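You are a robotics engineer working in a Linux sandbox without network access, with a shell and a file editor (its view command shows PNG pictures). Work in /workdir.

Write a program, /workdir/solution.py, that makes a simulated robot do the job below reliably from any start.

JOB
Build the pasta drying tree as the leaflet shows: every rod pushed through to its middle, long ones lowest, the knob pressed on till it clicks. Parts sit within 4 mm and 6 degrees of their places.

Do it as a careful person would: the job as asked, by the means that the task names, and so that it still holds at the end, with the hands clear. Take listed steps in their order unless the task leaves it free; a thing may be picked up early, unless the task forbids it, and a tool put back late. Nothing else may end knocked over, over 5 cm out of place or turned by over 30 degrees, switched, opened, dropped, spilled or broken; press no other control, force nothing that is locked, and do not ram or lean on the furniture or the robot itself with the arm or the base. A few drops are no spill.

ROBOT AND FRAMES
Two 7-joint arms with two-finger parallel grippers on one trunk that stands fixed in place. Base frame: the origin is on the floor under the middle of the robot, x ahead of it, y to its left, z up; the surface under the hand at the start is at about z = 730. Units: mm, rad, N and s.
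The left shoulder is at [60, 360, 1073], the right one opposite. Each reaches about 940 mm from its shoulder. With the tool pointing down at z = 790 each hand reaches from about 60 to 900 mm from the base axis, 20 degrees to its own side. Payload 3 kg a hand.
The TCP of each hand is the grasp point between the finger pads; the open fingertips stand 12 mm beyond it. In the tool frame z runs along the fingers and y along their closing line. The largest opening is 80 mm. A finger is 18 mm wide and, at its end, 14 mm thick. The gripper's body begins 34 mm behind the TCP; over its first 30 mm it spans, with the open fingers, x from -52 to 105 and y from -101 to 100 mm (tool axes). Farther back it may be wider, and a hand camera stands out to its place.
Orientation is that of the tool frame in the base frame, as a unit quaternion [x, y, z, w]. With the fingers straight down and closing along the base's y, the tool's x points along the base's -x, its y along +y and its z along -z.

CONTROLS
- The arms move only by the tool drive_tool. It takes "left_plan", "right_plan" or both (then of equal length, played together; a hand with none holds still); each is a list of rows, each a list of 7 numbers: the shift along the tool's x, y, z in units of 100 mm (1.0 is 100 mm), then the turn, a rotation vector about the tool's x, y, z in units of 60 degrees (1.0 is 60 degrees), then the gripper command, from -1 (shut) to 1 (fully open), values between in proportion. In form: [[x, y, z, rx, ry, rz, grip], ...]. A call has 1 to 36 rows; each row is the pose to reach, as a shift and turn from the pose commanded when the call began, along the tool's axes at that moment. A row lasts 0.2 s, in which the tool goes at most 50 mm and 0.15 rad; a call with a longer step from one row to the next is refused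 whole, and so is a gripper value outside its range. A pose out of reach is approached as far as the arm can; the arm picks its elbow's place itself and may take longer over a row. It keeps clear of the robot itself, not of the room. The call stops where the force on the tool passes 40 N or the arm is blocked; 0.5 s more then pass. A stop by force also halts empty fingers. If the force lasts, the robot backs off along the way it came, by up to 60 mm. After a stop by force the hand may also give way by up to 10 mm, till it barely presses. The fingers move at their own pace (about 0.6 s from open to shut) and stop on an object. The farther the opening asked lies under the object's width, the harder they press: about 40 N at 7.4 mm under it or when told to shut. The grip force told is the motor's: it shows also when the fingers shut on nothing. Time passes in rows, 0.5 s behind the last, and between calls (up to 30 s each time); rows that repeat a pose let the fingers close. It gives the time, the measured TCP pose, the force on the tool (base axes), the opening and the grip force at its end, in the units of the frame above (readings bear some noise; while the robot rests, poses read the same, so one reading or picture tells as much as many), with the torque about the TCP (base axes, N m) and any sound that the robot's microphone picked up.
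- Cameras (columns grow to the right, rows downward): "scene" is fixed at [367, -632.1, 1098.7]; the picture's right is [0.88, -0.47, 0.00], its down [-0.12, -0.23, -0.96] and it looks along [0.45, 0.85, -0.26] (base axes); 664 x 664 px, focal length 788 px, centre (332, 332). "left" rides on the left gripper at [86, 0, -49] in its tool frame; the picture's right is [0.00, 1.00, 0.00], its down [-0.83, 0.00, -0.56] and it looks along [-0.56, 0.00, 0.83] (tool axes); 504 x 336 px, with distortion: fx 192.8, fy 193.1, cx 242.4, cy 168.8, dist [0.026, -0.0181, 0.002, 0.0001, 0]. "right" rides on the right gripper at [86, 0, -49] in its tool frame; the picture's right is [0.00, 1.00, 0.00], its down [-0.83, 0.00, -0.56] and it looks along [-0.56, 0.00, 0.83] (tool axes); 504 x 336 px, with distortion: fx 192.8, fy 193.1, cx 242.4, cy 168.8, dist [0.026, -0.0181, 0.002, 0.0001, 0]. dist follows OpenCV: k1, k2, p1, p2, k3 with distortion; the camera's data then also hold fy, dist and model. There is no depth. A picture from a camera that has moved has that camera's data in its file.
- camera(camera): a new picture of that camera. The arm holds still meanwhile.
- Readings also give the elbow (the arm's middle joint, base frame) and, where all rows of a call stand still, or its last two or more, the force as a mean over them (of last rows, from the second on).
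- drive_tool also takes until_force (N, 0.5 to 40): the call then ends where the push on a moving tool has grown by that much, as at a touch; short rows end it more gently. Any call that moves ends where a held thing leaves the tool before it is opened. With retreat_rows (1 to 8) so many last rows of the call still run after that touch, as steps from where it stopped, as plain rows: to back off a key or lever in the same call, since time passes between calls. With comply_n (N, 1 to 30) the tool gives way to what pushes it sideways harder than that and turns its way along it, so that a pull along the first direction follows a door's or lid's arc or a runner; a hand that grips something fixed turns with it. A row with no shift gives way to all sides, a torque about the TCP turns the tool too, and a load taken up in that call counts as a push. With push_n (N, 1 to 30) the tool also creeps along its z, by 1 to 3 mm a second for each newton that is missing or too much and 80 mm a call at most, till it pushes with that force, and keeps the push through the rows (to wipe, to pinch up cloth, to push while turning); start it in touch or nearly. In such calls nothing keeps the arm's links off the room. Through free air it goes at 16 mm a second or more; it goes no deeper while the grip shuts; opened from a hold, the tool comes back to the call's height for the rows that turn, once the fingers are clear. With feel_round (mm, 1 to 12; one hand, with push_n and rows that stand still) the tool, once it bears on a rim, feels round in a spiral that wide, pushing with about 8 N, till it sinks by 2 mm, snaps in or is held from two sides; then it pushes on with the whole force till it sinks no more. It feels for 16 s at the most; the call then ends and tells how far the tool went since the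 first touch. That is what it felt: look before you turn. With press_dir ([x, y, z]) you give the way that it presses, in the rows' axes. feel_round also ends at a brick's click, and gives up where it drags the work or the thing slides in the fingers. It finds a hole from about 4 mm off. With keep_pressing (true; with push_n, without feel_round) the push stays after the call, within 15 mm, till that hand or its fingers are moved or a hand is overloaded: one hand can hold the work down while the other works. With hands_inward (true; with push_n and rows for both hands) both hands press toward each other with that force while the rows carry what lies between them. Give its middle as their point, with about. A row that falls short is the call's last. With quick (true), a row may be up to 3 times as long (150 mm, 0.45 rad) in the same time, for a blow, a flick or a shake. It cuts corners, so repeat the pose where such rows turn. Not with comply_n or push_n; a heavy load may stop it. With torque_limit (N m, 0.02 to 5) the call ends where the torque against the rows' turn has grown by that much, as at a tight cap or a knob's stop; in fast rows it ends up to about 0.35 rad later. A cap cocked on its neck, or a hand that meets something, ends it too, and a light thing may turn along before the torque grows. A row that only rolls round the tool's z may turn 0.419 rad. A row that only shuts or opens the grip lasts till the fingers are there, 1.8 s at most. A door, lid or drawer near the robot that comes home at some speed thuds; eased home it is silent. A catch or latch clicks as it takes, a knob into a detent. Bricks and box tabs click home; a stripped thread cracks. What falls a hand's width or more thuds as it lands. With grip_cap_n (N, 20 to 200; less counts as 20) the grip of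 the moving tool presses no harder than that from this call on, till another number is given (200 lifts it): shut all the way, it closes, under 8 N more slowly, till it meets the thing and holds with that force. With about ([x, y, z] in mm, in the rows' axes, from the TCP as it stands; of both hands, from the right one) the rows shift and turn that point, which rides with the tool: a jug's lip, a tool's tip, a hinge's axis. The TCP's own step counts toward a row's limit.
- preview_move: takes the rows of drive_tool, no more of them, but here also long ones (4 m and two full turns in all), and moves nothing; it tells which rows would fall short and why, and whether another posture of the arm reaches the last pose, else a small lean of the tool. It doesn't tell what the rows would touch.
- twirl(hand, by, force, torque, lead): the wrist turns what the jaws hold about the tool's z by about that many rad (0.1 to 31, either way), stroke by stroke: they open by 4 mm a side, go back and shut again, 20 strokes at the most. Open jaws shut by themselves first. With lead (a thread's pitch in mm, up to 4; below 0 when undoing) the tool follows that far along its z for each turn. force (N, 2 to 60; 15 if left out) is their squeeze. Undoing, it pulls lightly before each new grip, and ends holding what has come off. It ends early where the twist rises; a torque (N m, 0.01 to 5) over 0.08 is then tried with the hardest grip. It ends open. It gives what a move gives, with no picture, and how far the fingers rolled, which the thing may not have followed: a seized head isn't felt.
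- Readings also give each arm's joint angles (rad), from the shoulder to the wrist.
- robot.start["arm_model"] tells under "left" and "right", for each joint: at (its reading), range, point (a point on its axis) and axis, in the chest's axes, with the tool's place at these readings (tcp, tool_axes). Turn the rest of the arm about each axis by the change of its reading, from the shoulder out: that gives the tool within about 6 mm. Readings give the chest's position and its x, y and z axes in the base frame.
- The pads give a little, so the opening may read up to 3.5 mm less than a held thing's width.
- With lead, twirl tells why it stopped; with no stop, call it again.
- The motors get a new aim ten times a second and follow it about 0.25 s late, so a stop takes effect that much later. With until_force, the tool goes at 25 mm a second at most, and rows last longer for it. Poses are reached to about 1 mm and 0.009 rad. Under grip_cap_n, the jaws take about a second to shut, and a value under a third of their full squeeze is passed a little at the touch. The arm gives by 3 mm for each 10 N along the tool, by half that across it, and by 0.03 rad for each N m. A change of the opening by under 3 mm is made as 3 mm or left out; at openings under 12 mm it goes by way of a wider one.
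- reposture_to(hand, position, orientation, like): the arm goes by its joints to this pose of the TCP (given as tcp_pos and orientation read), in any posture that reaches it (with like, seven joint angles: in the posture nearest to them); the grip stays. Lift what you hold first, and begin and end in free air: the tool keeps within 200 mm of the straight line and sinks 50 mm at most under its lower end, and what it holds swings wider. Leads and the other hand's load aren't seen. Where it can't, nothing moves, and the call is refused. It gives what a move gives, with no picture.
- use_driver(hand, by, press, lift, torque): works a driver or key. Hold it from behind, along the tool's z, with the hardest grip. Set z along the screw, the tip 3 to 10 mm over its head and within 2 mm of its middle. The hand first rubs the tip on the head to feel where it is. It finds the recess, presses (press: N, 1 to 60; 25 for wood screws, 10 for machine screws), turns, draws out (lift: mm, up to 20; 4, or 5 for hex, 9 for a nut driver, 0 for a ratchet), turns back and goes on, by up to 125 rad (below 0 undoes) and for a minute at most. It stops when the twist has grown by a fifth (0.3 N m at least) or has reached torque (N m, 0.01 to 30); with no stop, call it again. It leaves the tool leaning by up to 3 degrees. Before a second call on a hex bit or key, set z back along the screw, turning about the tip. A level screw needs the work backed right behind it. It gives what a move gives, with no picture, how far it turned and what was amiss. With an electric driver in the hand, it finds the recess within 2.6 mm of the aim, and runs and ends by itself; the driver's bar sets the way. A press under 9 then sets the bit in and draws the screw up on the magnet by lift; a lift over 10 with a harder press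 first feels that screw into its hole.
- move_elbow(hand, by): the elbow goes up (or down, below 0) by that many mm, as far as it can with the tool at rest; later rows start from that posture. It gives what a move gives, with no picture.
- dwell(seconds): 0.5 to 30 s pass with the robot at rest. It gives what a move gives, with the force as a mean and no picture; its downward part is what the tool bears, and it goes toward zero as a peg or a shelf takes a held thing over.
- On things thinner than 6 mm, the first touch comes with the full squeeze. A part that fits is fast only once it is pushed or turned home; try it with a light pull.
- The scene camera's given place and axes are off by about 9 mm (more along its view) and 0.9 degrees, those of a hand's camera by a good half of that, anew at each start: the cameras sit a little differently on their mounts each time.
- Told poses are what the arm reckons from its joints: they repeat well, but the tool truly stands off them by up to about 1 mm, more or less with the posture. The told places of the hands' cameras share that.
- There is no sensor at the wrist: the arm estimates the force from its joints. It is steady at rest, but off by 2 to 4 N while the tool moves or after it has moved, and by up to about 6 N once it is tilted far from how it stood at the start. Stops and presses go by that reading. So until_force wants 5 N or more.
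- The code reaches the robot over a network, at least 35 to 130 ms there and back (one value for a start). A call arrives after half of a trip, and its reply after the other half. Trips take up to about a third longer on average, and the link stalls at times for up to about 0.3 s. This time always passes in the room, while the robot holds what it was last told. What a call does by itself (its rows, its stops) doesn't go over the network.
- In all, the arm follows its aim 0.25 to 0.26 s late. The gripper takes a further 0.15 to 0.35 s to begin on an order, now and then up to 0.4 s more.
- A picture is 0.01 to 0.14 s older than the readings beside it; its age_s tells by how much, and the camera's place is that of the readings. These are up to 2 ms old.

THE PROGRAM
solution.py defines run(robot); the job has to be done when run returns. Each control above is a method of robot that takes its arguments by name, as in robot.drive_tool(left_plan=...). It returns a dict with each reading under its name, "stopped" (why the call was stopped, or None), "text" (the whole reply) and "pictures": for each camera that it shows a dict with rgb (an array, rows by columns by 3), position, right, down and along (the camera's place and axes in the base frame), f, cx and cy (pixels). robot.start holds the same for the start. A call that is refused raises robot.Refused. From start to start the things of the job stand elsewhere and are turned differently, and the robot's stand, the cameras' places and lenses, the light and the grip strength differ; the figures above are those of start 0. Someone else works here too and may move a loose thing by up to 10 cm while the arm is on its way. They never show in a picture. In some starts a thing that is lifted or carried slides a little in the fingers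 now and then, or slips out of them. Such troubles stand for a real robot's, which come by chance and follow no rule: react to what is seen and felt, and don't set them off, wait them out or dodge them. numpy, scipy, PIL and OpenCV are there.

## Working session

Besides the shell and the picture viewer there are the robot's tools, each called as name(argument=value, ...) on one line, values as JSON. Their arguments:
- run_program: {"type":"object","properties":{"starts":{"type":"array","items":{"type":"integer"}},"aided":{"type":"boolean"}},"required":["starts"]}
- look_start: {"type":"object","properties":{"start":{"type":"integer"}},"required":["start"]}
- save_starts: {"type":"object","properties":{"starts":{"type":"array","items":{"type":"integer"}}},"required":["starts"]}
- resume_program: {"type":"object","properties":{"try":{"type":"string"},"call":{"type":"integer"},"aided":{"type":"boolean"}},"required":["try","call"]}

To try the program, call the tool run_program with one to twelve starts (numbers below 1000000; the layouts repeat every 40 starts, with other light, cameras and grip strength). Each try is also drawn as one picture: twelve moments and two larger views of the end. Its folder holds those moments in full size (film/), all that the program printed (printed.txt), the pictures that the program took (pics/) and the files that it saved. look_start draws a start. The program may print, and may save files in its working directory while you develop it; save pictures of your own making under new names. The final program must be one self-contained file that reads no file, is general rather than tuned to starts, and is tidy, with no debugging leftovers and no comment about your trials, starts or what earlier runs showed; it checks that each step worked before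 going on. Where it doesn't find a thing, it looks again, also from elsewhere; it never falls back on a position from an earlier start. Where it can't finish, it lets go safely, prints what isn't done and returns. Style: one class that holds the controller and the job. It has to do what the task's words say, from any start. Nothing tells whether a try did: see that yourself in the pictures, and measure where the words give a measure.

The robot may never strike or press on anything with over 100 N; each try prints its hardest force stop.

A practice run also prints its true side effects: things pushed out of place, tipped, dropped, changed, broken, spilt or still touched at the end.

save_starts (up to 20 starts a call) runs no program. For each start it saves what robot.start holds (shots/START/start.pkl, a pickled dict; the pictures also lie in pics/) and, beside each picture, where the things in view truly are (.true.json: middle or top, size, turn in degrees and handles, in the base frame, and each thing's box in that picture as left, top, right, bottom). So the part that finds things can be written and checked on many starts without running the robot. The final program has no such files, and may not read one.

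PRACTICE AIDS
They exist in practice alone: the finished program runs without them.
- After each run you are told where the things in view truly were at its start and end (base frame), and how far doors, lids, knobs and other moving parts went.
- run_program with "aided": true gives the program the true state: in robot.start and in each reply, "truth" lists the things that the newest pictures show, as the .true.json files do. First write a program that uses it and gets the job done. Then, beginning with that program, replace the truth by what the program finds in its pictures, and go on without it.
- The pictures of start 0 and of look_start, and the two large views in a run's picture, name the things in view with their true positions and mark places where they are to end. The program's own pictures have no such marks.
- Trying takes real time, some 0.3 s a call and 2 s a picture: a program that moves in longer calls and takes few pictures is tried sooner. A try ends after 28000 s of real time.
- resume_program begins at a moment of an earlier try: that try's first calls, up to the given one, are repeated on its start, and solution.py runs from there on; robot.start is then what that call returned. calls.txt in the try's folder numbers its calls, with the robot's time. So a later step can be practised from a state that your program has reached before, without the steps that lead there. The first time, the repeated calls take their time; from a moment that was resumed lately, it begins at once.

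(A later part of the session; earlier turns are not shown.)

```bash
cd /workdir/dev; cat p6_job.py
```

```text
    # ------------------------------------------------------------ handling parts

    def holds(self, arm, kind):
        low, high = GRIP_WIDTH[kind]
        return low < arm.width < high

    def take(self, plan):
        """Grasps a part as planned, following it with the hand's camera on the way down."""
        arm, part, grip = plan.arm, plan.part, plan.grasp.pose
        part.pose = plan.turned
        self.set_jaws(arm, plan.grasp.opening)
        self.approach(arm, plan)
        for back in (HOVER / 2, 0):
            views = self.look(arm.side, self.other(arm).side, "scene")
            score = max(refit(views, part, RESTING, self.parts), support(views[:1], part, self.parts)[0])
            distance, angle = apart(part.pose @ grip, plan.tools[1])
            if score < SEEN[part.kind] or distance > 12 or angle > 0.25:
                raise Setback(f"the {part.kind} part has been moved")
            goal = part.pose @ grip @ pose(-back * Z)
            if not self.line(arm, goal, 10, until_force=20 if part.kind == "post" else 12) and apart(arm.tool, goal)[0] > 5:
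                plan.grasp.cost += 3
                raise Setback(f"the hand did not get down to the {part.kind} part")
        self.set_jaws(arm, 0)
        if not self.holds(arm, part.kind):
            plan.grasp.cost += 3
            raise Setback(f"the fingers missed the {part.kind} part")
        part.pose, part.hand, arm.held, arm.origin = inv(grip), arm, part, arm.aim
        loosened(part)

    def see_held(self, part):
        """Sees how a rod or the post sits in the fingers."""
        before = part.pose
        if part.kind != "knob" and refit(self.look(*CAMERAS), part, FREE, self.parts) < SEEN[part.kind]:
            part.pose = before

    def lift(self, plan):
        """Lifts what the hand has grasped; a rod that then hangs at the fingertips is put back."""
        arm, part = plan.arm, plan.part
        way = (plan.tools[2] - plan.tools[1])[:3, 3]
        if not self.line(arm, shifted(arm.aim, way), 12) or not self.holds(arm, part.kind):
            raise Setback(f"the {part.kind} part did not come up")
        self.see_held(part)
        if part.kind in ROD_LENGTH and bite(part.pose) < min(bite(inv(plan.grasp.pose)) - 2, 4.5):
            self.line(arm, arm.origin, 10, until_force=6)
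            self.let_go(arm)
            raise Setback(f"the {part.kind} part has slid to the fingertips")

    def let_go(self, arm):
        if arm.held is not None:
            arm.held.pose = arm.tool @ arm.held.pose
            arm.held.hand = arm.held = None
        self.set_jaws(arm, max(arm.width + 18, arm.opening, 28))
        self.withdraw(arm)

    def plan_held(self, arm, seats):
        return self.plan_placing(arm, inv(arm.held.pose), arm.width + 18, seats, self.obstacles(arm, [self.other(arm)]))[0]

    def lay_down(self, arm, seats=None):
        """Lays the held part on one of the seats; else on a free place of the board, or a rod where it came from."""
        origin = arm.origin @ arm.held.pose
        back = SimpleNamespace(pose=shifted(origin, 12 * Z), start=shifted(origin, LIFT * Z), cost=12 * (arm.held.kind not in ROD_LENGTH))
        plan = self.plan_held(arm, seats or [back, *self.resting_seats(arm.held)])
        if plan is None:
            raise Setback(f"there is no place to lay the {arm.held.kind} part down")
        self.approach(arm, plan)
        self.line(arm, shifted(plan.tools[1], -15 * Z), 10, until_force=6)
        self.let_go(arm)

    def move_over(self, part):
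        """Lays a part where it can be grasped better."""
        seats = self.resting_seats(part)
        plan, _ = self.plan_picking(part, seats)
        if plan is None:
            raise Setback(f"no hand can get at the {part.kind} part")
        self.take(plan)
        self.lift(plan)
        self.lay_down(plan.arm, seats)
        refit(self.look(*CAMERAS), part, FREE, self.parts)

    def align(self, step, arm, seat, out, earlier=()):
        """Steers the held part into line with its hole, about so far out. Gives the way out and how far out it is."""
        part = arm.held
        lead = pose(-Z * (min(out, step.depth - POST_HALF) if step.kind in ROD_LENGTH else TENON_LENGTH * (step.kind == "post")))
        for trial in range(6):
            # Most of the tool's error is new with each move, so the part is reckoned from near the aim.
            now = between(arm.aim, arm.tool, 0.3) @ inv(arm.tool) @ self.measure(step, part, trial == 0, earlier)
            if step.kind in ROD_LENGTH and out > step.depth and bite(part.pose) < 2.5:
                raise Setback(f"the {part.kind} part has slid to the fingertips")
            goal = self.find(step.base).pose @ seat
            if step.kind in ROUND:  # A rod has to go in level even where the post leans.
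                goal = frame(goal[:3, 3], goal[:3, 2] * (1, 1, step.kind == "knob"), now[:3, 0])
            goal = goal @ pose(out * Z)
            miss = step_of(inv(goal @ lead) @ now @ lead)
            slack = 0.5 + 0.3 * trial
            aside, askew = np.linalg.norm(miss[:2]), np.linalg.norm(miss[3:]) / (4 if step.kind == "knob" else 1)
            if aside < slack and askew < slack * DEG and abs(miss[2]) < 3:
                return goal[:3, 2], out + miss[2]
            tool = between(now, goal, 0.7 if trial > 1 else 1) @ inv(now) @ arm.aim
            path = self.sweep(arm, arm.q, [tool, shifted(tool, -out * goal[:3, 2])])
            if path is None or self.room(arm, path, hand_balls(arm.width), self.obstacles(arm, [self.other(arm)])).min() < 0:
                raise Setback(f"the {part.kind} part has turned too far in the fingers")
            if not self.line(arm, tool, 8, until_force=10):
                raise Setback(f"the hand stopped on its way to the {step.base}")
        raise Setback(f"the {part.kind} part does not come into line")

    def slide(self, step, arm, axis, out, goal):
        """Slides the held part along the axis from so far out to the goal. Gives how far out it then is."""
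        before = self.find("foot").pose
        self.line(arm, shifted(arm.aim, (goal - out) * axis), 6, until_force=7 if step.kind in ROD_LENGTH else 12)
        out = self.standing_out(step, arm, axis)
        self.shoved += (self.find("foot").pose - before)[:2, 3]
        return out

    def feel_in(self, step, arm, axis):
        """Feels round for the hole with a held part that bears on its rim. Gives how far out it then is."""
        self.drive(arm, [arm.aim] * 2, push_n=10, feel_round=3, press_dir=(-axis @ arm.aim[:3, :3]).tolist())
        arm.aim = arm.tool
        return self.standing_out(step, arm, axis)

    def standing_out(self, step, arm, axis):
        if not self.holds(arm, step.kind):
            raise Setback(f"the {step.kind} part has slipped out")
        now = self.measure(step, arm.held)
        return (now - self.find(step.base).pose @ step.place)[:3, 3] @ axis

    def enter(self, step, arm):
        """Brings the held part to its hole and a little way into it. Gives its seat, the way out and how far out it is."""
        plan = self.plan_held(arm, self.seats_for(step, arm.held))
        if plan is None:
            raise Setback(f"the {step.kind} part can't be put in with this grasp")
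        seat = inv(self.find(step.base).pose) @ plan.seat.pose
        inside = step.depth - (10 if step.kind in ROD_LENGTH else 4.5)
        self.approach(arm, plan)
        self.watch(step, arm)
        for trial in range(3):
            earlier = []
            if trial or step.kind == "knob":
                earlier = self.look(self.other(arm).side)
                self.watch(step, arm, anew=True)
            axis, out = self.align(step, arm, seat, step.depth + 6, earlier)
            clear = arm.aim
            try:
                out = self.slide(step, arm, axis, out, step.depth - 8)
                if step.kind == "post" and out > step.depth - 6:
                    out = self.feel_in(step, arm, axis)
                elif inside < out < step.depth - 1.5:  # The post gives within its play before a part slides.
                    out = self.slide(step, arm, axis, out, min(out - 6, inside - 2))
                if out < inside:
                    return seat, axis, out
            except Setback:
                self.line(arm, shifted(clear, 10 * axis), 6)
                raise
            self.line(arm, shifted(clear, 10 * axis), 6)
            arm.aim = arm.tool
        raise Setback(f"the {step.kind} part does not go into its hole")

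    def push_home(self, step, arm, seat, axis, out):
        """Pushes a part that has entered its hole to its place, and the knob on till it clicks."""
        if step.kind == "knob":
            self.line(arm, shifted(arm.aim, -out * axis), 3)
            for _ in range(7):
                if self.clicked or arm.force @ axis > 28 or not self.line(arm, shifted(arm.aim, -3 * axis), 3):
                    break
            self.line(arm, shifted(arm.aim, max((arm.tool - arm.aim)[:3, 3] @ axis - 2, 0) * axis), 5)
            return
        beyond, stroke, halts = 2.0 * (step.kind == "post"), 24, 0
        while abs(out) > 0.8 + beyond / 4 and halts < 3:
            goal = np.sign(out) * max(abs(out) - stroke, -beyond)
            before, out = out, self.slide(step, arm, axis, out, goal)
            jammed = abs(out - goal) > 4
            askew = misfit(step, self.find(step.base).pose, self.place_of(arm.held))[2] > 2.5 * DEG
            stroke, halts = 10 if jammed else min(2 * stroke, 36), halts + (jammed or abs(before) < 4)
            if jammed or askew and abs(out) > 4:  # A part that is askew jams and shoves the foot along.
                axis, out = self.align(step, arm, seat, out)

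    def press_knob(self, knob):
        """Presses on the knob's tip with shut fingers."""
        tip = apply(knob.pose, KNOB_OUTLINE[-1, 0] * Z)
        seats = [SimpleNamespace(pose=T, start=shifted(T, 30 * Z), cost=lean / 0.2)
                 for way, lean in itertools.product(ring(8), (0, 0.2, 0.4)) for T in [frame(tip, -Z, way) @ turn(Y, lean)]]
        options = [(self.plan_placing(arm, pose(-12 * Z), 0, seats, self.obstacles(arm, (knob, self.other(arm)))), arm)
                   for arm in self.arms.values()]
        (plan, _), arm = min(options, key=lambda option: option[0][1])
        if plan is None:
            raise Setback("no hand can press on the knob")
        self.set_jaws(arm, 0)
        self.approach(arm, plan)
        stopped = not self.line(arm, shifted(plan.tools[1], -25 * Z), 3, until_force=34)
        self.clicked |= stopped and apart(arm.tool, plan.tools[1])[0] < 8 or arm.force[2] > 30
        self.line(arm, shifted(arm.aim, 50 * Z), 10)

    # ------------------------------------------------------------ the job

    def part_in(self, step):
        """The resting part that is in this step's hole, and how far it stands out."""
        for base, part in itertools.product(self.parts, repeat=2):
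            if (base.kind, part.kind) == (step.base, step.kind) and base.hand is None and part.hand is None:
                out, aside, angle = misfit(step, base.pose, part.pose)
                if abs(out) < step.depth - 2 and aside < 8 and angle < 14 * DEG:
                    return part, out
        return None, np.inf

    def seated(self):
        return [part for part, _ in map(self.part_in, STEPS) if part is not None]

    def is_done(self, step):
        return abs(self.part_in(step)[1]) < 2.8 and (self.clicked or step.kind != "knob")

    def fetch(self, step):
        """Lifts a loose part for a step in a grasp that suits its place. Gives the plan."""
        for arm in self.arms.values():
            if arm.held is not None:
                self.lay_down(arm)
        loose = [part for part in self.parts if part.kind == step.kind and not among(part, self.seated())]
        if not loose:
            raise Setback(f"the {step.kind} part is not to be seen")
        for _ in range(3):
            plan, _ = min((self.plan_picking(part, self.seats_for(step, part)) for part in loose), key=lambda option: option[1])
            if plan is not None:
                self.take(plan)
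                self.lift(plan)
                return plan
            self.move_over(loose[0])
        raise Setback(f"the {step.kind} part can't be grasped")

    def knob_is_free(self, knob):
        """Whether a hand will still get at the knob with ease once the post and the rods are in."""
        resting, foot = self.parts, self.find("foot").pose
        self.parts = [part for part in resting if part.kind not in ("post", *ROD_LENGTH)]
        self.parts += [new_part(step.kind, foot @ step.place) for step in STEPS[:-1]]
        plan, _ = self.plan_picking(knob, self.seats_for(STEPS[-1], knob), limit=6.5)
        self.parts = resting
        return plan is not None

    def free_knob(self):
        """Moves the knob aside if the tree would be in its way."""
        knob = next((part for part in self.parts if part.kind == "knob"), None)
        if knob and not self.part_in(STEPS[-1])[0] and all(arm.held is None for arm in self.arms.values()):
            while self.knob_moves < 4 and not self.knob_is_free(knob):
                self.knob_moves += 1
                self.move_over(knob)

    def do(self, step):
        """Does one step, or mends it where the part is in its hole but not home."""
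        part, out = self.part_in(step)
        if part is None:
            self.clicked &= step.kind != "knob"
            plan = self.fetch(step)
            arm = plan.arm
            try:
                seat, axis, out = self.enter(step, arm)
            except Setback:
                for choice in (arm, plan.grasp):
                    choice.cost += 1.5 * self.holds(arm, step.kind)
                raise
            arm.cost = self.other(arm).cost = 0.0
        elif step.kind == "knob":
            return self.press_knob(part)
        else:
            base = self.find(step.base).pose
            plan, _ = self.plan_picking(part, shift=-out * (base @ step.place)[:3, 2])
            if plan is None:
                raise Setback(f"no hand can get at the {step.kind} part")
            arm, seat = plan.arm, nearest(step.place @ symmetries(step.kind), inv(base) @ plan.turned)
            self.take(plan)
        held = arm.held
        try:
            if part is not None:
                self.watch(step, arm)
                axis, out = self.align(step, arm, seat, out * seat[:3, 2] @ step.place[:3, 2])
            self.push_home(step, arm, seat, axis, out)
        finally:
            self.let_go(arm)
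        self.measure(step, held)

    def recover(self):
        """After a setback: an empty hand opens and draws back, and a loaded one lays its part down."""
        for arm in sorted(self.arms.values(), key=lambda arm: arm.held is not None):
            self.set_jaws(arm, arm.opening)
            if arm.held is not None and self.holds(arm, arm.held.kind):
                if arm.held.kind == "post":  # It may have slid into its socket.
                    self.line(arm, shifted(arm.aim, (TENON_LENGTH + 10) * Z), 10)
                self.see_held(arm.held)
                with contextlib.suppress(Setback):
                    self.lay_down(arm)
                self.set_jaws(arm, arm.opening)
                if arm.held is None or self.holds(arm, arm.held.kind):
                    continue
            self.let_go(arm)

    def run(self):
        best, stalls = -1, 0
        for attempt in range(30):
            try:
                self.survey(attempt)
                if all(map(self.is_done, STEPS)):
                    break
                if not self.is_done(STEPS[1]):
                    self.free_knob()
                for step in STEPS:
                    for _ in range(3):
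                        if not self.is_done(step):
                            self.do(step)
                    if not self.is_done(step):
                        raise Setback(f"{step.name} did not work")
            except Setback as setback:
                print(f"Setback: {setback}; looking again.")
                self.recover()
            done = sum(map(self.is_done, STEPS))
            best, stalls = max(best, done), (stalls + 1) * (done <= best)
            if stalls == 7 or np.linalg.norm(self.shoved) > 45:
                break
        self.finish()

    def finish(self):
        """Lowers and lets go what is still held, takes the hands clear and tells what is not done."""
        for arm in self.arms.values():
            if arm.held is not None:
                self.line(arm, shifted(arm.aim, (TABLE_Z - arm.aim[2, 3]) * Z), 10, until_force=6)
                self.let_go(arm)
            try:
                self.park(arm)
            except Setback as setback:
                print(f"While clearing the hands: {setback}.")
        undone = [step.name for step in STEPS if not self.is_done(step)]
        print("Not done: " + "; ".join(undone) if undone else "The drying tree is built.")


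def run(robot):
    PastaTree(robot).run()
```

```bash
cd /workdir/dev; cat p1_base.py
```

```text
"""Builds the pasta drying tree: post into the foot, six rods from the bottom up, knob on top.

Units are mm, rad and N. A pose is a 4 x 4 matrix in the robot's base frame.
"""
import contextlib
import functools
import heapq
import itertools
import re
from types import SimpleNamespace

import cv2
import numpy as np
from scipy import ndimage
from scipy.sparse import csgraph
from scipy.spatial import KDTree
from scipy.spatial.distance import cdist
from scipy.spatial.transform import Rotation

X, Y, Z = np.eye(3)
DEG = np.pi / 180
SIDES = ("left", "right")
CAMERAS = (*SIDES, "scene")
Setback = RuntimeError  # Raised where a step did not work and the parts have to be looked at again.

# ---------------------------------------------------------------- the kit
# Foot: origin in the middle of its top, x along the long side of the socket.
FOOT_HALF, FOOT_HEIGHT = 70.0, 30.0
SOCKET_HALF, SOCKET_BEVEL = (14.25, 10.25), 2.0
# Post: origin on the shoulder that rests on the foot, z up to the peg, x as the foot's.
POST_HALF, POST_LENGTH = 16.0, 210.0
TENON_HALF, TENON_LENGTH = (14.0, 10.0), 24.0
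PEG_RADIUS, PEG_LENGTH = 5.0, 12.0
BORE_RADIUS, BORE_BEVEL = 5.3, 1.7
# The bores from the bottom up: height, the post's axis that they follow, and their rod's colour.
BORES = ((80.0, 1, "green"), (102.0, 0, "green"), (124.0, 1, "yellow"),
         (146.0, 0, "yellow"), (168.0, 1, "red"), (190.0, 0, "red"))
# Rod: origin in its middle, z along it.
ROD_RADIUS, ROD_TIP, ROD_BEVEL = 5.0, 30.0, 1.5
ROD_LENGTH = {"green": 260.0, "yellow": 220.0, "red": 180.0}
# Knob: origin in the middle of its bored end, z to its tip; outline as (z, radius).
KNOB_OUTLINE = np.array([(0, 12.1), (14, 12.1), (22, 15.8), (30, 15.1), (38, 8.3), (41.2, 1.5)])
KNOB_BALL = 26.0
ROUND = ("knob", *ROD_LENGTH)
TABLE_Z, BOARD_Z = 730.0, 742.0
BOARD_HALF = (150.0, 370.0)
# Board: origin in the middle of its top. On it stand a wooden holder and the rack's two rails (centre, half size).
BOARD_FITTINGS = (((29, 200, 10), (30, 28, 10)), ((58, -245, 6), (6, 118, 9)), ((-58, -245, 6), (6, 118, 9)))
# Leaflet: origin in the middle of its lower edge, x away from the reader.
LEAFLET_SIZE, LEAFLET_LEAN = (420.0, 297.0), 27 * DEG

# ---------------------------------------------------------------- poses


def among(thing, things):
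    return any(thing is other for other in things)


def best_of(results):
    """From pairs of a score and a result, the result with the highest score."""
    return max(results, key=lambda pair: pair[0])[1]


def unit(v):
    v = np.asarray(v, float)
    return v / np.linalg.norm(v, axis=-1, keepdims=True)


def pose(position=(0, 0, 0), axes=np.eye(3)):
    T = np.eye(4)
    T[:3, :3], T[:3, 3] = axes, position
    return T


def turn(axis, angle):
    return pose(axes=Rotation.from_rotvec(np.asarray(axis, float) * angle).as_matrix())


def frame(position, z, x):
    """The pose with this z axis whose x axis is nearest to x."""
    z = unit(z)
    x = unit(x - z * np.dot(x, z))
    return pose(position, np.c_[x, np.cross(z, x), z])


def inv(T):
    return np.linalg.inv(T)


def apply(T, points):
    return np.asarray(points, float) @ T[:3, :3].T + T[:3, 3]


def shifted(T, shift):
    return pose(shift) @ T


def nudge(step):
    """The pose of a shift step[:3] and a rotation vector step[3:]."""
    return pose(step[:3], Rotation.from_rotvec(step[3:]).as_matrix())


def step_of(T):
    return np.r_[T[:3, 3], Rotation.from_matrix(T[:3, :3]).as_rotvec()]


def apart(A, B):
    """Distance and angle between two poses."""
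    step = step_of(inv(A) @ B)
    return np.linalg.norm(step[:3]), np.linalg.norm(step[3:])


def nearest(poses, T):
    """The one of these poses that is turned least against T."""
    return min(poses, key=lambda other: apart(other, T)[1])


def between(A, B, share):
    return A @ nudge(step_of(inv(A) @ B) * share)


def angle_between(a, b):
    return np.arccos(np.clip(np.dot(unit(a), unit(b)), -1, 1))


def swing(a, b):
    """The least turn that takes direction a to direction b."""
    axis = np.cross(a, b)
    return turn(axis / max(np.linalg.norm(axis), 1e-12), angle_between(a, b))


# ---------------------------------------------------------------- the arms
# Joint angles are those of the right arm; the left one reads the odd joints with the other sign.
JOINT_SIGN = {"left": np.array([-1, 1, -1, 1, -1, 1, -1]), "right": np.ones(7)}
LINKS = ((0, 0, 0), (0, 0, 0), (0, 0, 316), (82.5, 0, 0), (-82.5, 0, 384), (0, 0, 0), (-88, 0, 107))
FLANGE_TO_TCP = 100.0
MOUNT = pose((86, 0, -49.1), np.c_[Y, unit((-0.8269, 0, -0.5623)), unit((-0.5623, 0, 0.8269))])


def spin(axis, angles):
    """Rotation matrices about y (axis 1) or z (axis 2) for an array of angles."""
    R = np.zeros(np.shape(angles) + (3, 3))
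    i, j = (axis + 1) % 3, (axis + 2) % 3
    R[..., axis, axis] = 1
    R[..., i, i] = R[..., j, j] = np.cos(angles)
    R[..., j, i] = np.sin(angles)
    R[..., i, j] = -R[..., j, i]
    return R


def link_poses(shoulder, q):
    """Poses of the seven links and of the tool, for any array of joint vectors."""
    q = np.asarray(q, float)
    T = np.zeros(q.shape[:-1] + (8, 4, 4))
    T[..., 3, 3] = 1
    R, p = np.eye(3), shoulder
    for k, offset in enumerate(LINKS):
        p = p + R @ np.array(offset, float)
        R = R @ spin(2 - k % 2, q[..., k])
        T[..., k, :3, :3], T[..., k, :3, 3] = R, p
    T[..., 7, :3, :3], T[..., 7, :3, 3] = R, p + R[..., 2] * FLANGE_TO_TCP
    return T


def jacobian(links):
    """How the tool moves with each joint; shifts count in units of 300 mm."""
    axes = np.stack([links[..., k, :3, 2 - k % 2] for k in range(7)], -2)
    arms = links[..., 7:, :3, 3] - links[..., :7, :3, 3]
    return np.swapaxes(np.concatenate([np.cross(axes, arms) / 300, axes], -1), -1, -2)


def postures(arm, tool, step=2 * DEG):
    """All joint vectors within the joints' ranges that reach the tool pose, by the last joint."""
    q7 = np.tile(np.arange(arm.low[6], arm.high[6], step), 2)
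    flipped = np.arange(len(q7)) >= len(q7) // 2
    R6 = tool[:3, :3] @ spin(2, -q7)
    wrist = tool[:3, 3] - arm.shoulder - R6 @ (LINKS[6] + Z * FLANGE_TO_TCP)
    upper, fore = np.add(LINKS[2], LINKS[3]), np.array(LINKS[4], float)
    bend = ((wrist ** 2).sum(1) - upper @ upper - fore @ fore) / (2 * np.linalg.norm(upper) * np.linalg.norm(fore))
    q4 = angle_between(upper, fore) + np.arccos(np.clip(bend, -1, 1))
    in_fore = -(spin(1, -q4) @ upper + fore)
    in_wrist = -np.einsum("nji,nj->ni", R6, wrist)
    sine = -in_wrist[:, 1] / in_fore[:, 0]
    q5 = np.arcsin(np.clip(sine, -1, 1))
    q5 = np.where(flipped, np.pi - q5, q5)
    q6 = np.arctan2(in_fore[:, 0] * np.cos(q5), in_fore[:, 2]) - np.arctan2(in_wrist[:, 0], in_wrist[:, 2])
    R3 = R6 @ spin(1, -q6) @ spin(2, -q5) @ spin(1, -q4)
    q1, q3 = np.arctan2(R3[:, 1, 2], R3[:, 0, 2]), np.arctan2(R3[:, 2, 1], -R3[:, 2, 0])
    q = np.c_[q1, np.arccos(np.clip(R3[:, 2, 2], -1, 1)), q3, q4, q5, q6, q7][(abs(bend) < 1) & (abs(sine) < 1)]
    q = np.r_[q, q * (1, -1, 1, 1, 1, 1, 1) + np.pi * np.array((1, 0, 1, 0, 0, 0, 0))]
    q = (q - arm.low) % (2 * np.pi) + arm.low
    return q[(q < arm.high).all(1)]


def follow(arm, q, tools):
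    """The joint vectors by which the arm follows these tool poses from q, or None if it can't."""
    path = []
    for tool in tools:
        for _ in range(12):
            links = link_poses(arm.shoulder, q)
            error = np.r_[(tool[:3, 3] - links[7, :3, 3]) / 300,
                          Rotation.from_matrix(tool[:3, :3] @ links[7, :3, :3].T).as_rotvec()]
            if np.linalg.norm(error) < 3e-4:
                break
            J = jacobian(links)
            q = q + np.clip(J.T @ np.linalg.solve(J @ J.T + 2e-4 * np.eye(6), error), -0.3, 0.3)
        else:
            return None
        if (q < arm.low).any() or (q > arm.high).any():
            return None
        path.append(q)


def strain(arm, q):
    """How awkward postures are: joints near their ends, a stretched arm, an elbow low or inward."""
    room = np.minimum(q - arm.low, arm.high - q)
    elbow = link_poses(arm.shoulder, q)[..., 3, :3, 3] - arm.shoulder
    inward = -elbow[..., 1] * np.sign(arm.shoulder[1])
    return ((np.maximum(0.45 - room, 0) ** 2).sum(-1) * 12 + np.maximum(1.2 - q[..., 3], 0) ** 2 * 8
            + (np.maximum(inward - 130, 0) / 100) ** 2 + (np.maximum(120 - elbow[..., 2], 0) / 150) ** 2
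            + 0.05 * (q[..., [0, 2]] ** 2).sum(-1) + 0.1 * q[..., 4] ** 2)


# ---------------------------------------------------------------- shapes and clearances
# The robot and what it holds are balls (x, y, z, radius); the room is made of rounded blocks.


def balls(xs, ys, zs, radius):
    return np.array([(x, y, z, radius) for x in xs for y in ys for z in zs], float)


FINGER_PAD = np.r_[balls((-7, 0, 7), [2], (10, 3, -4), 2), balls((-7, 0, 7), [13.3], (10.5, 8, 5, 2, -1, -4), 2)]
FINGER = np.vstack([FINGER_PAD] + [balls((-5.5, 5.5), [y], [z], 5) for y, z in ((13, -12), (18, -18), (21, -24), (21, -30))])
PALM = np.vstack([
    balls((-9, 9), np.linspace(-92, 92, 15), [-43], 9), balls([0], np.linspace(-78, 78, 9), [-62], 24),
    balls([0], np.linspace(-72, 72, 7), [-85], 31), balls([0], (-90, 90), (-62, -82, -104), 15),
    balls([-44], (-8, 8), (-49, -62, -76), 9), balls([91], [0], [-66], 21),
    balls([45], [0], [-85], 10), balls([62], [0], [-78], 10),
    balls([0], [0], (-120, -160), 48), balls([0], (-60, 60), [-122], 33)])
ARM = {2: balls([0], [0], (-190, -90, 0), 70), 3: balls([0], (-35, 35), [0], 68),
       4: np.r_[balls([0], [0], (-290, -210), 68), balls([0], (-55, 55), (-130, -65, 0), 56)],
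       5: np.r_[balls([-44], [0], [0], 55), balls([-88], [0], (-35, 10), 52)]}


def hand_balls(opening):
    finger = FINGER + (0, opening / 2, 0, 0)
    return np.vstack([finger, finger * (1, -1, 1, 1), PALM])


def moved_balls(T, shape):
    """The balls of a shape at one pose or at an array of poses."""
    centres = shape[:, :3] @ np.swapaxes(T[..., :3, :3], -1, -2) + T[..., None, :3, 3]
    return np.concatenate([centres, np.broadcast_to(shape[:, 3:], centres.shape[:-1] + (1,))], -1)


def arm_balls(links):
    return np.concatenate([moved_balls(links[..., k, :, :], shape) for k, shape in ARM.items()], -2)


def block(T, centre, half, radius=0.0):
    return T @ pose(centre), np.array(half, float), radius


def clearance(shape, blocks):
    """The least gap between balls (last two axes) and blocks; below 0 where they overlap."""
    centres = np.ascontiguousarray(shape.reshape(-1, 4)[:, :3].T)
    least = np.full(centres.shape[1], 500.0)
    for T, half, radius in blocks:
        out = abs(T[:3, :3].T @ (centres - T[:3, 3:])) - half[:, None]
        least = np.minimum(least, np.sqrt((np.maximum(out, 0) ** 2).sum(0)) + np.minimum(out.max(0), 0) - radius)
    return (least.reshape(shape.shape[:-1]) - shape[..., 3]).min(-1)


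def arm_blocks(arm, q):
    """An arm with room to spare, as the other one sees it."""
    links = link_poses(arm.shoulder, q)
    return [block(links[7], (-10, 0, -72), (22, 82, 20), 22),
            block(links[7], (0, 0, -10), (4, max(arm.opening, arm.width) / 2 + 18, 16), 10),
            block(links[7], (60, 0, -70), (30, 0, 0), 26), block(links[7], (0, 0, -185), (0, 0, 55), 65),
            block(links[5], (-30, 0, 0), (30, 0, 0), 95), block(links[4], (0, 0, -190), (0, 0, 190), 100),
            block(links[2], (0, 0, -150), (0, 0, 150), 100)]


def finger_blocks(tool, width):
    return [shape for side in (1, -1) for shape in (
        block(tool, (0, side * (width / 2 + 9), 2), (9, 6, 10), 1.5),
        block(tool @ pose((0, side * (width / 2 + 11), -6)) @ turn(X, side * 25 * DEG), (0, 0, -16), (10.5, 6, 18), 1.5))]


def part_blocks(kind, T):
    if kind == "board":
        return [block(T, (0, 0, -10), (*BOARD_HALF, 10))] + [block(T, centre, half) for centre, half in BOARD_FITTINGS]
    if kind == "foot":
        return [block(T, (0, 0, -FOOT_HEIGHT / 2), (FOOT_HALF, FOOT_HALF, FOOT_HEIGHT / 2))]
    if kind == "leaflet":
        return [block(T @ turn(Y, LEAFLET_LEAN), (1, 0, LEAFLET_SIZE[1] / 2), (1, LEAFLET_SIZE[0] / 2, LEAFLET_SIZE[1] / 2))]
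    if kind == "post":
        return [block(T, (0, 0, POST_LENGTH / 2), (POST_HALF, POST_HALF, POST_LENGTH / 2)),
                block(T, (0, 0, -TENON_LENGTH / 2), (*TENON_HALF, TENON_LENGTH / 2)),
                block(T, (0, 0, POST_LENGTH), (0, 0, PEG_LENGTH - PEG_RADIUS), PEG_RADIUS)]
    if kind == "knob":
        return [block(T, (0, 0, KNOB_BALL), (0, 0, 0), 15.5), block(T, (0, 0, 8), (3, 3, 1), 9)]
    return [block(T, (0, 0, 0), (0, 0, ROD_LENGTH[kind] / 2 - 3), ROD_RADIUS)]


def middle_of(kind, T):
    return apply(T, {"post": POST_LENGTH / 2, "knob": KNOB_BALL}.get(kind, 0) * Z)


def part_balls(kind):
    if kind == "post":
        return np.vstack([balls((-10, 10), (-10, 10), np.linspace(6, POST_LENGTH - 6, 14), 6.5),
                          balls((-8, 8), (-4, 4), [6 - TENON_LENGTH], 6), balls([0], [0], [POST_LENGTH + 7], 5)])
    if kind == "knob":
        return np.r_[balls([0], [0], [KNOB_BALL], 15), balls((-5, 5), (-5, 5), [6], 6)]
    half = ROD_LENGTH[kind] / 2 - ROD_RADIUS
    return balls([0], [0], np.linspace(-half, half, int(half / 5)), ROD_RADIUS)


# ---------------------------------------------------------------- steps and grasps
# A step: the kind of part, what takes it, its place on that, and how far it slides in along its -z.
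STEPS = [SimpleNamespace(name="the post into the foot", kind="post", base="foot", place=np.eye(4), depth=TENON_LENGTH),
         *(SimpleNamespace(name=f"a {kind} rod into bore {number}", kind=kind, base="post", depth=ROD_LENGTH[kind] / 2 + POST_HALF,
                           place=frame(height * Z, np.eye(3)[axis], Z)) for number, (height, axis, kind) in enumerate(BORES, 1)),
         SimpleNamespace(name="the knob onto the post", kind="knob", base="post", place=pose(POST_LENGTH * Z), depth=PEG_LENGTH)]
KIT = {"post": 1, "green": 2, "yellow": 2, "red": 2, "knob": 1}
GRIP_WIDTH = {"post": (26, 35), "knob": (20, 46), **dict.fromkeys(ROD_LENGTH, (5, 13))}
HOVER, LIFT, STAND_OFF = 80.0, 55.0, 28.0


def symmetries(kind):
    """The turns that leave a part looking the same."""
    spins = [turn(Z, angle * DEG) for angle in range(0, 360, 180 if kind == "post" else 15)]
    return spins + [turn(X, np.pi) @ T for T in spins if kind in ROD_LENGTH]


def misfit(step, base, T):
    """How far a part at T stands out of its place along the way in, how far aside, and by what angle."""
    local = inv(base @ step.place) @ T
    position, axis = local[:3, 3], local[:3, 2]
    if step.kind in ROD_LENGTH:
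        return position[2], np.linalg.norm(np.cross(position, axis)), np.arccos(min(abs(axis[2]), 1))
    twist = np.arccos(min(abs(local[0, 0]), 1)) if step.kind == "post" else 0
    return position[2], np.linalg.norm(position[:2]), max(angle_between(axis, Z), twist)


def grasp(at, camera_side, tilt, back, opening, cost, section=np.eye(4)):
    """A tool pose in a part's frame: from the section's +x side at this height, tilted to point at the -z end."""
    T = section @ frame(at * Z, -X, camera_side * Z) @ turn(Y, -camera_side * tilt * DEG) @ pose(-back * Z)
    return SimpleNamespace(pose=T, opening=opening, cost=cost)


def squared(T):
    """The pose of a rod or the post in the tool's frame once the pads have set it square between them."""
    face = max(T[:3, :2].T, key=lambda axis: abs(axis[1]))
    pivot = pose(T[:3, 3] - T[:3, 2] * (T[:3, 2] @ T[:3, 3]))
    T = pivot @ swing(face, Y * np.sign(face[1])) @ inv(pivot) @ T
    return shifted(T, -T[1, 3] * Y)


def bite(T):
    """How far inside the pads' outermost corner the axis of a rod at T in the tool's frame lies."""
    outward = np.cross(T[:3, 2], Y)
    outward *= np.sign(outward[2])
    return abs(outward) @ (9, 0, 12) - outward @ T[:3, 3]


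def post_sections():
    """Ways of the jaws round the post's square: pose, how far the tool stands back, opening and cost.

    At the end of its reach the hand has to lean; then one fingertip meets a face, and the other pad
    overlaps the far upper edge. Where room is short, that fingertip shoves the post aside a little.
    """
    sections = [(np.eye(4), back, 2 * (POST_HALF + slack), (back / 8) ** 2 + (9 - slack) / 4) for back in (2, 7) for slack in (9, 5)]
    leans = [(lean, 0) for lean in (8, 13, 17, 20, 23, 26)] + list(itertools.product((23, 26, 29), (4, 7, 10)))
    for (lean, shove), overlap, way in itertools.product(leans, (2, 4.5, 8, 12), (1, -1)):
        cos, sin = np.cos(lean * DEG), np.sin(lean * DEG)
        tip = np.array((POST_HALF + 2, POST_HALF - (overlap + (2 * POST_HALF + 2) * sin) / cos))
        near, far = tip @ (cos, -sin), POST_HALF * (cos + sin) + 3
        section = pose(-way * shove * Y) @ turn(Z, way * lean * DEG) @ pose(way * (near - far) / 2 * Y)
        sections.append((section, 12 + tip @ (sin, cos), near + far, 1 + lean / 7 + 12 / overlap + shove / 5))
    return sections


@functools.cache
def grasps_of(kind):
    if kind == "post":
        return [grasp(at, side, tilt, back, opening, cost + ((at - 105) / 45) ** 2 + ((tilt - 15) / 40) ** 2 + (side < 0) * 0.3,
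                      turn(Z, face * DEG) @ section)
                for k, (section, back, opening, cost) in enumerate(post_sections())
                for at, side, tilt, face in itertools.product(
                    (18, 40, 62, 84, 106, 130, 155, 185), (1, -1), range(-30, 61, 15) if k < 4 else (-15, 0, 15), (0, 90))]
    if kind == "knob":
        # How far the jaws are skewed against the knob's axis, where they meet it, its width there, and the cost.
        ways = [(0, KNOB_BALL, 31, 0), (90, 20.5, 41, 5)] + [
            (way * skew, *rest) for way in (1, -1) for skew, *rest in ((25, KNOB_BALL, 35, 4), (45, 19, 42, 8), (67, 20, 43, 7))]
        return [grasp(0, side, tilt, back, width + 2 * slack,
                      cost + ((tilt - 30 * (abs(skew) < 40)) / 35) ** 2 + (back / 5) ** 2 + (9 - slack) / 4,
                      pose(at * Z) @ turn(X, skew * DEG))
                for (skew, at, width, cost), side, tilt, back, slack in itertools.product(
                    ways, (1, -1), (-50, -30, *range(-10, 71, 10)), (1, 4, 7.5), (9, 5))]
    by_the_end = [grasp(at, 1, tilt, back, 2 * (ROD_RADIUS + slack),
                        ((at - 80) / 25) ** 2 + ((tilt - 15) / 10) ** 2 + ((back - 3) / 4) ** 2 + (9 - slack) / 4)
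                  for at, tilt, back, slack in itertools.product((66, 82, 90, 100, 112), (6, 15, 27), (3, 6, 8.5, 10), (9, 5))
                  if at < ROD_LENGTH[kind] / 2 - 7 and back < 9 + tilt / 10]
    # For a rod that lies flat in a tight place: anywhere along it, with the fingertips just under its axis.
    anywhere = [grasp(at, side, tilt, 12 + (9 * abs(np.sin(tilt * DEG)) - 3.7) / np.cos(tilt * DEG), 2 * (ROD_RADIUS + slack),
                      7 + (tilt / 30) ** 2 + (9 - slack) / 4)
                for at, side, tilt, slack in itertools.product(
                    np.arange(ROD_LENGTH[kind] / 2 - 5, 0, -13), (1, -1), (-25, 0, 20, 35, 50), (7, 3))]
    return by_the_end + anywhere


def tightness(gap, ample):
    """The cost of a small clearance."""
    return np.where(gap > 0.3, 6 * np.maximum(1 - gap / ample, 0) ** 2, np.inf)


def least_strain(arm, tool):
    return strain(arm, postures(arm, tool, 5 * DEG)).min(initial=np.inf)


def cheapest(searches, limit=np.inf):
    """The result and cost of the cheapest search under the limit, or None. A search is a cost so far and a
    generator that yields further costs and returns its result; it is run only while it is the cheapest."""
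    heap = [(cost, k, search) for k, (cost, search) in enumerate(searches) if cost < limit]
    heapq.heapify(heap)
    while heap:
        cost, k, search = heapq.heappop(heap)
        try:
            cost += next(search)
        except StopIteration as end:
            return end.value, cost
        if cost < limit:
            heapq.heappush(heap, (cost, k, search))
    return None, np.inf


def open_path(length, is_open, tries):
    """The shortest path from node 0 to node 1 whose legs are all open, or None. Shut legs get the length 0."""
    for _ in range(tries):
        _, before = csgraph.dijkstra(length, indices=1, return_predecessors=True)
        if before[0] < 0:
            break
        path = [0]
        while path[-1] != 1:
            path.append(before[path[-1]])
        shut = [(a, b) for a, b in zip(path, path[1:]) if not is_open(a, b)]
        if not shut:
            return path
        for a, b in shut:
            length[a, b] = length[b, a] = 0
    return None
```

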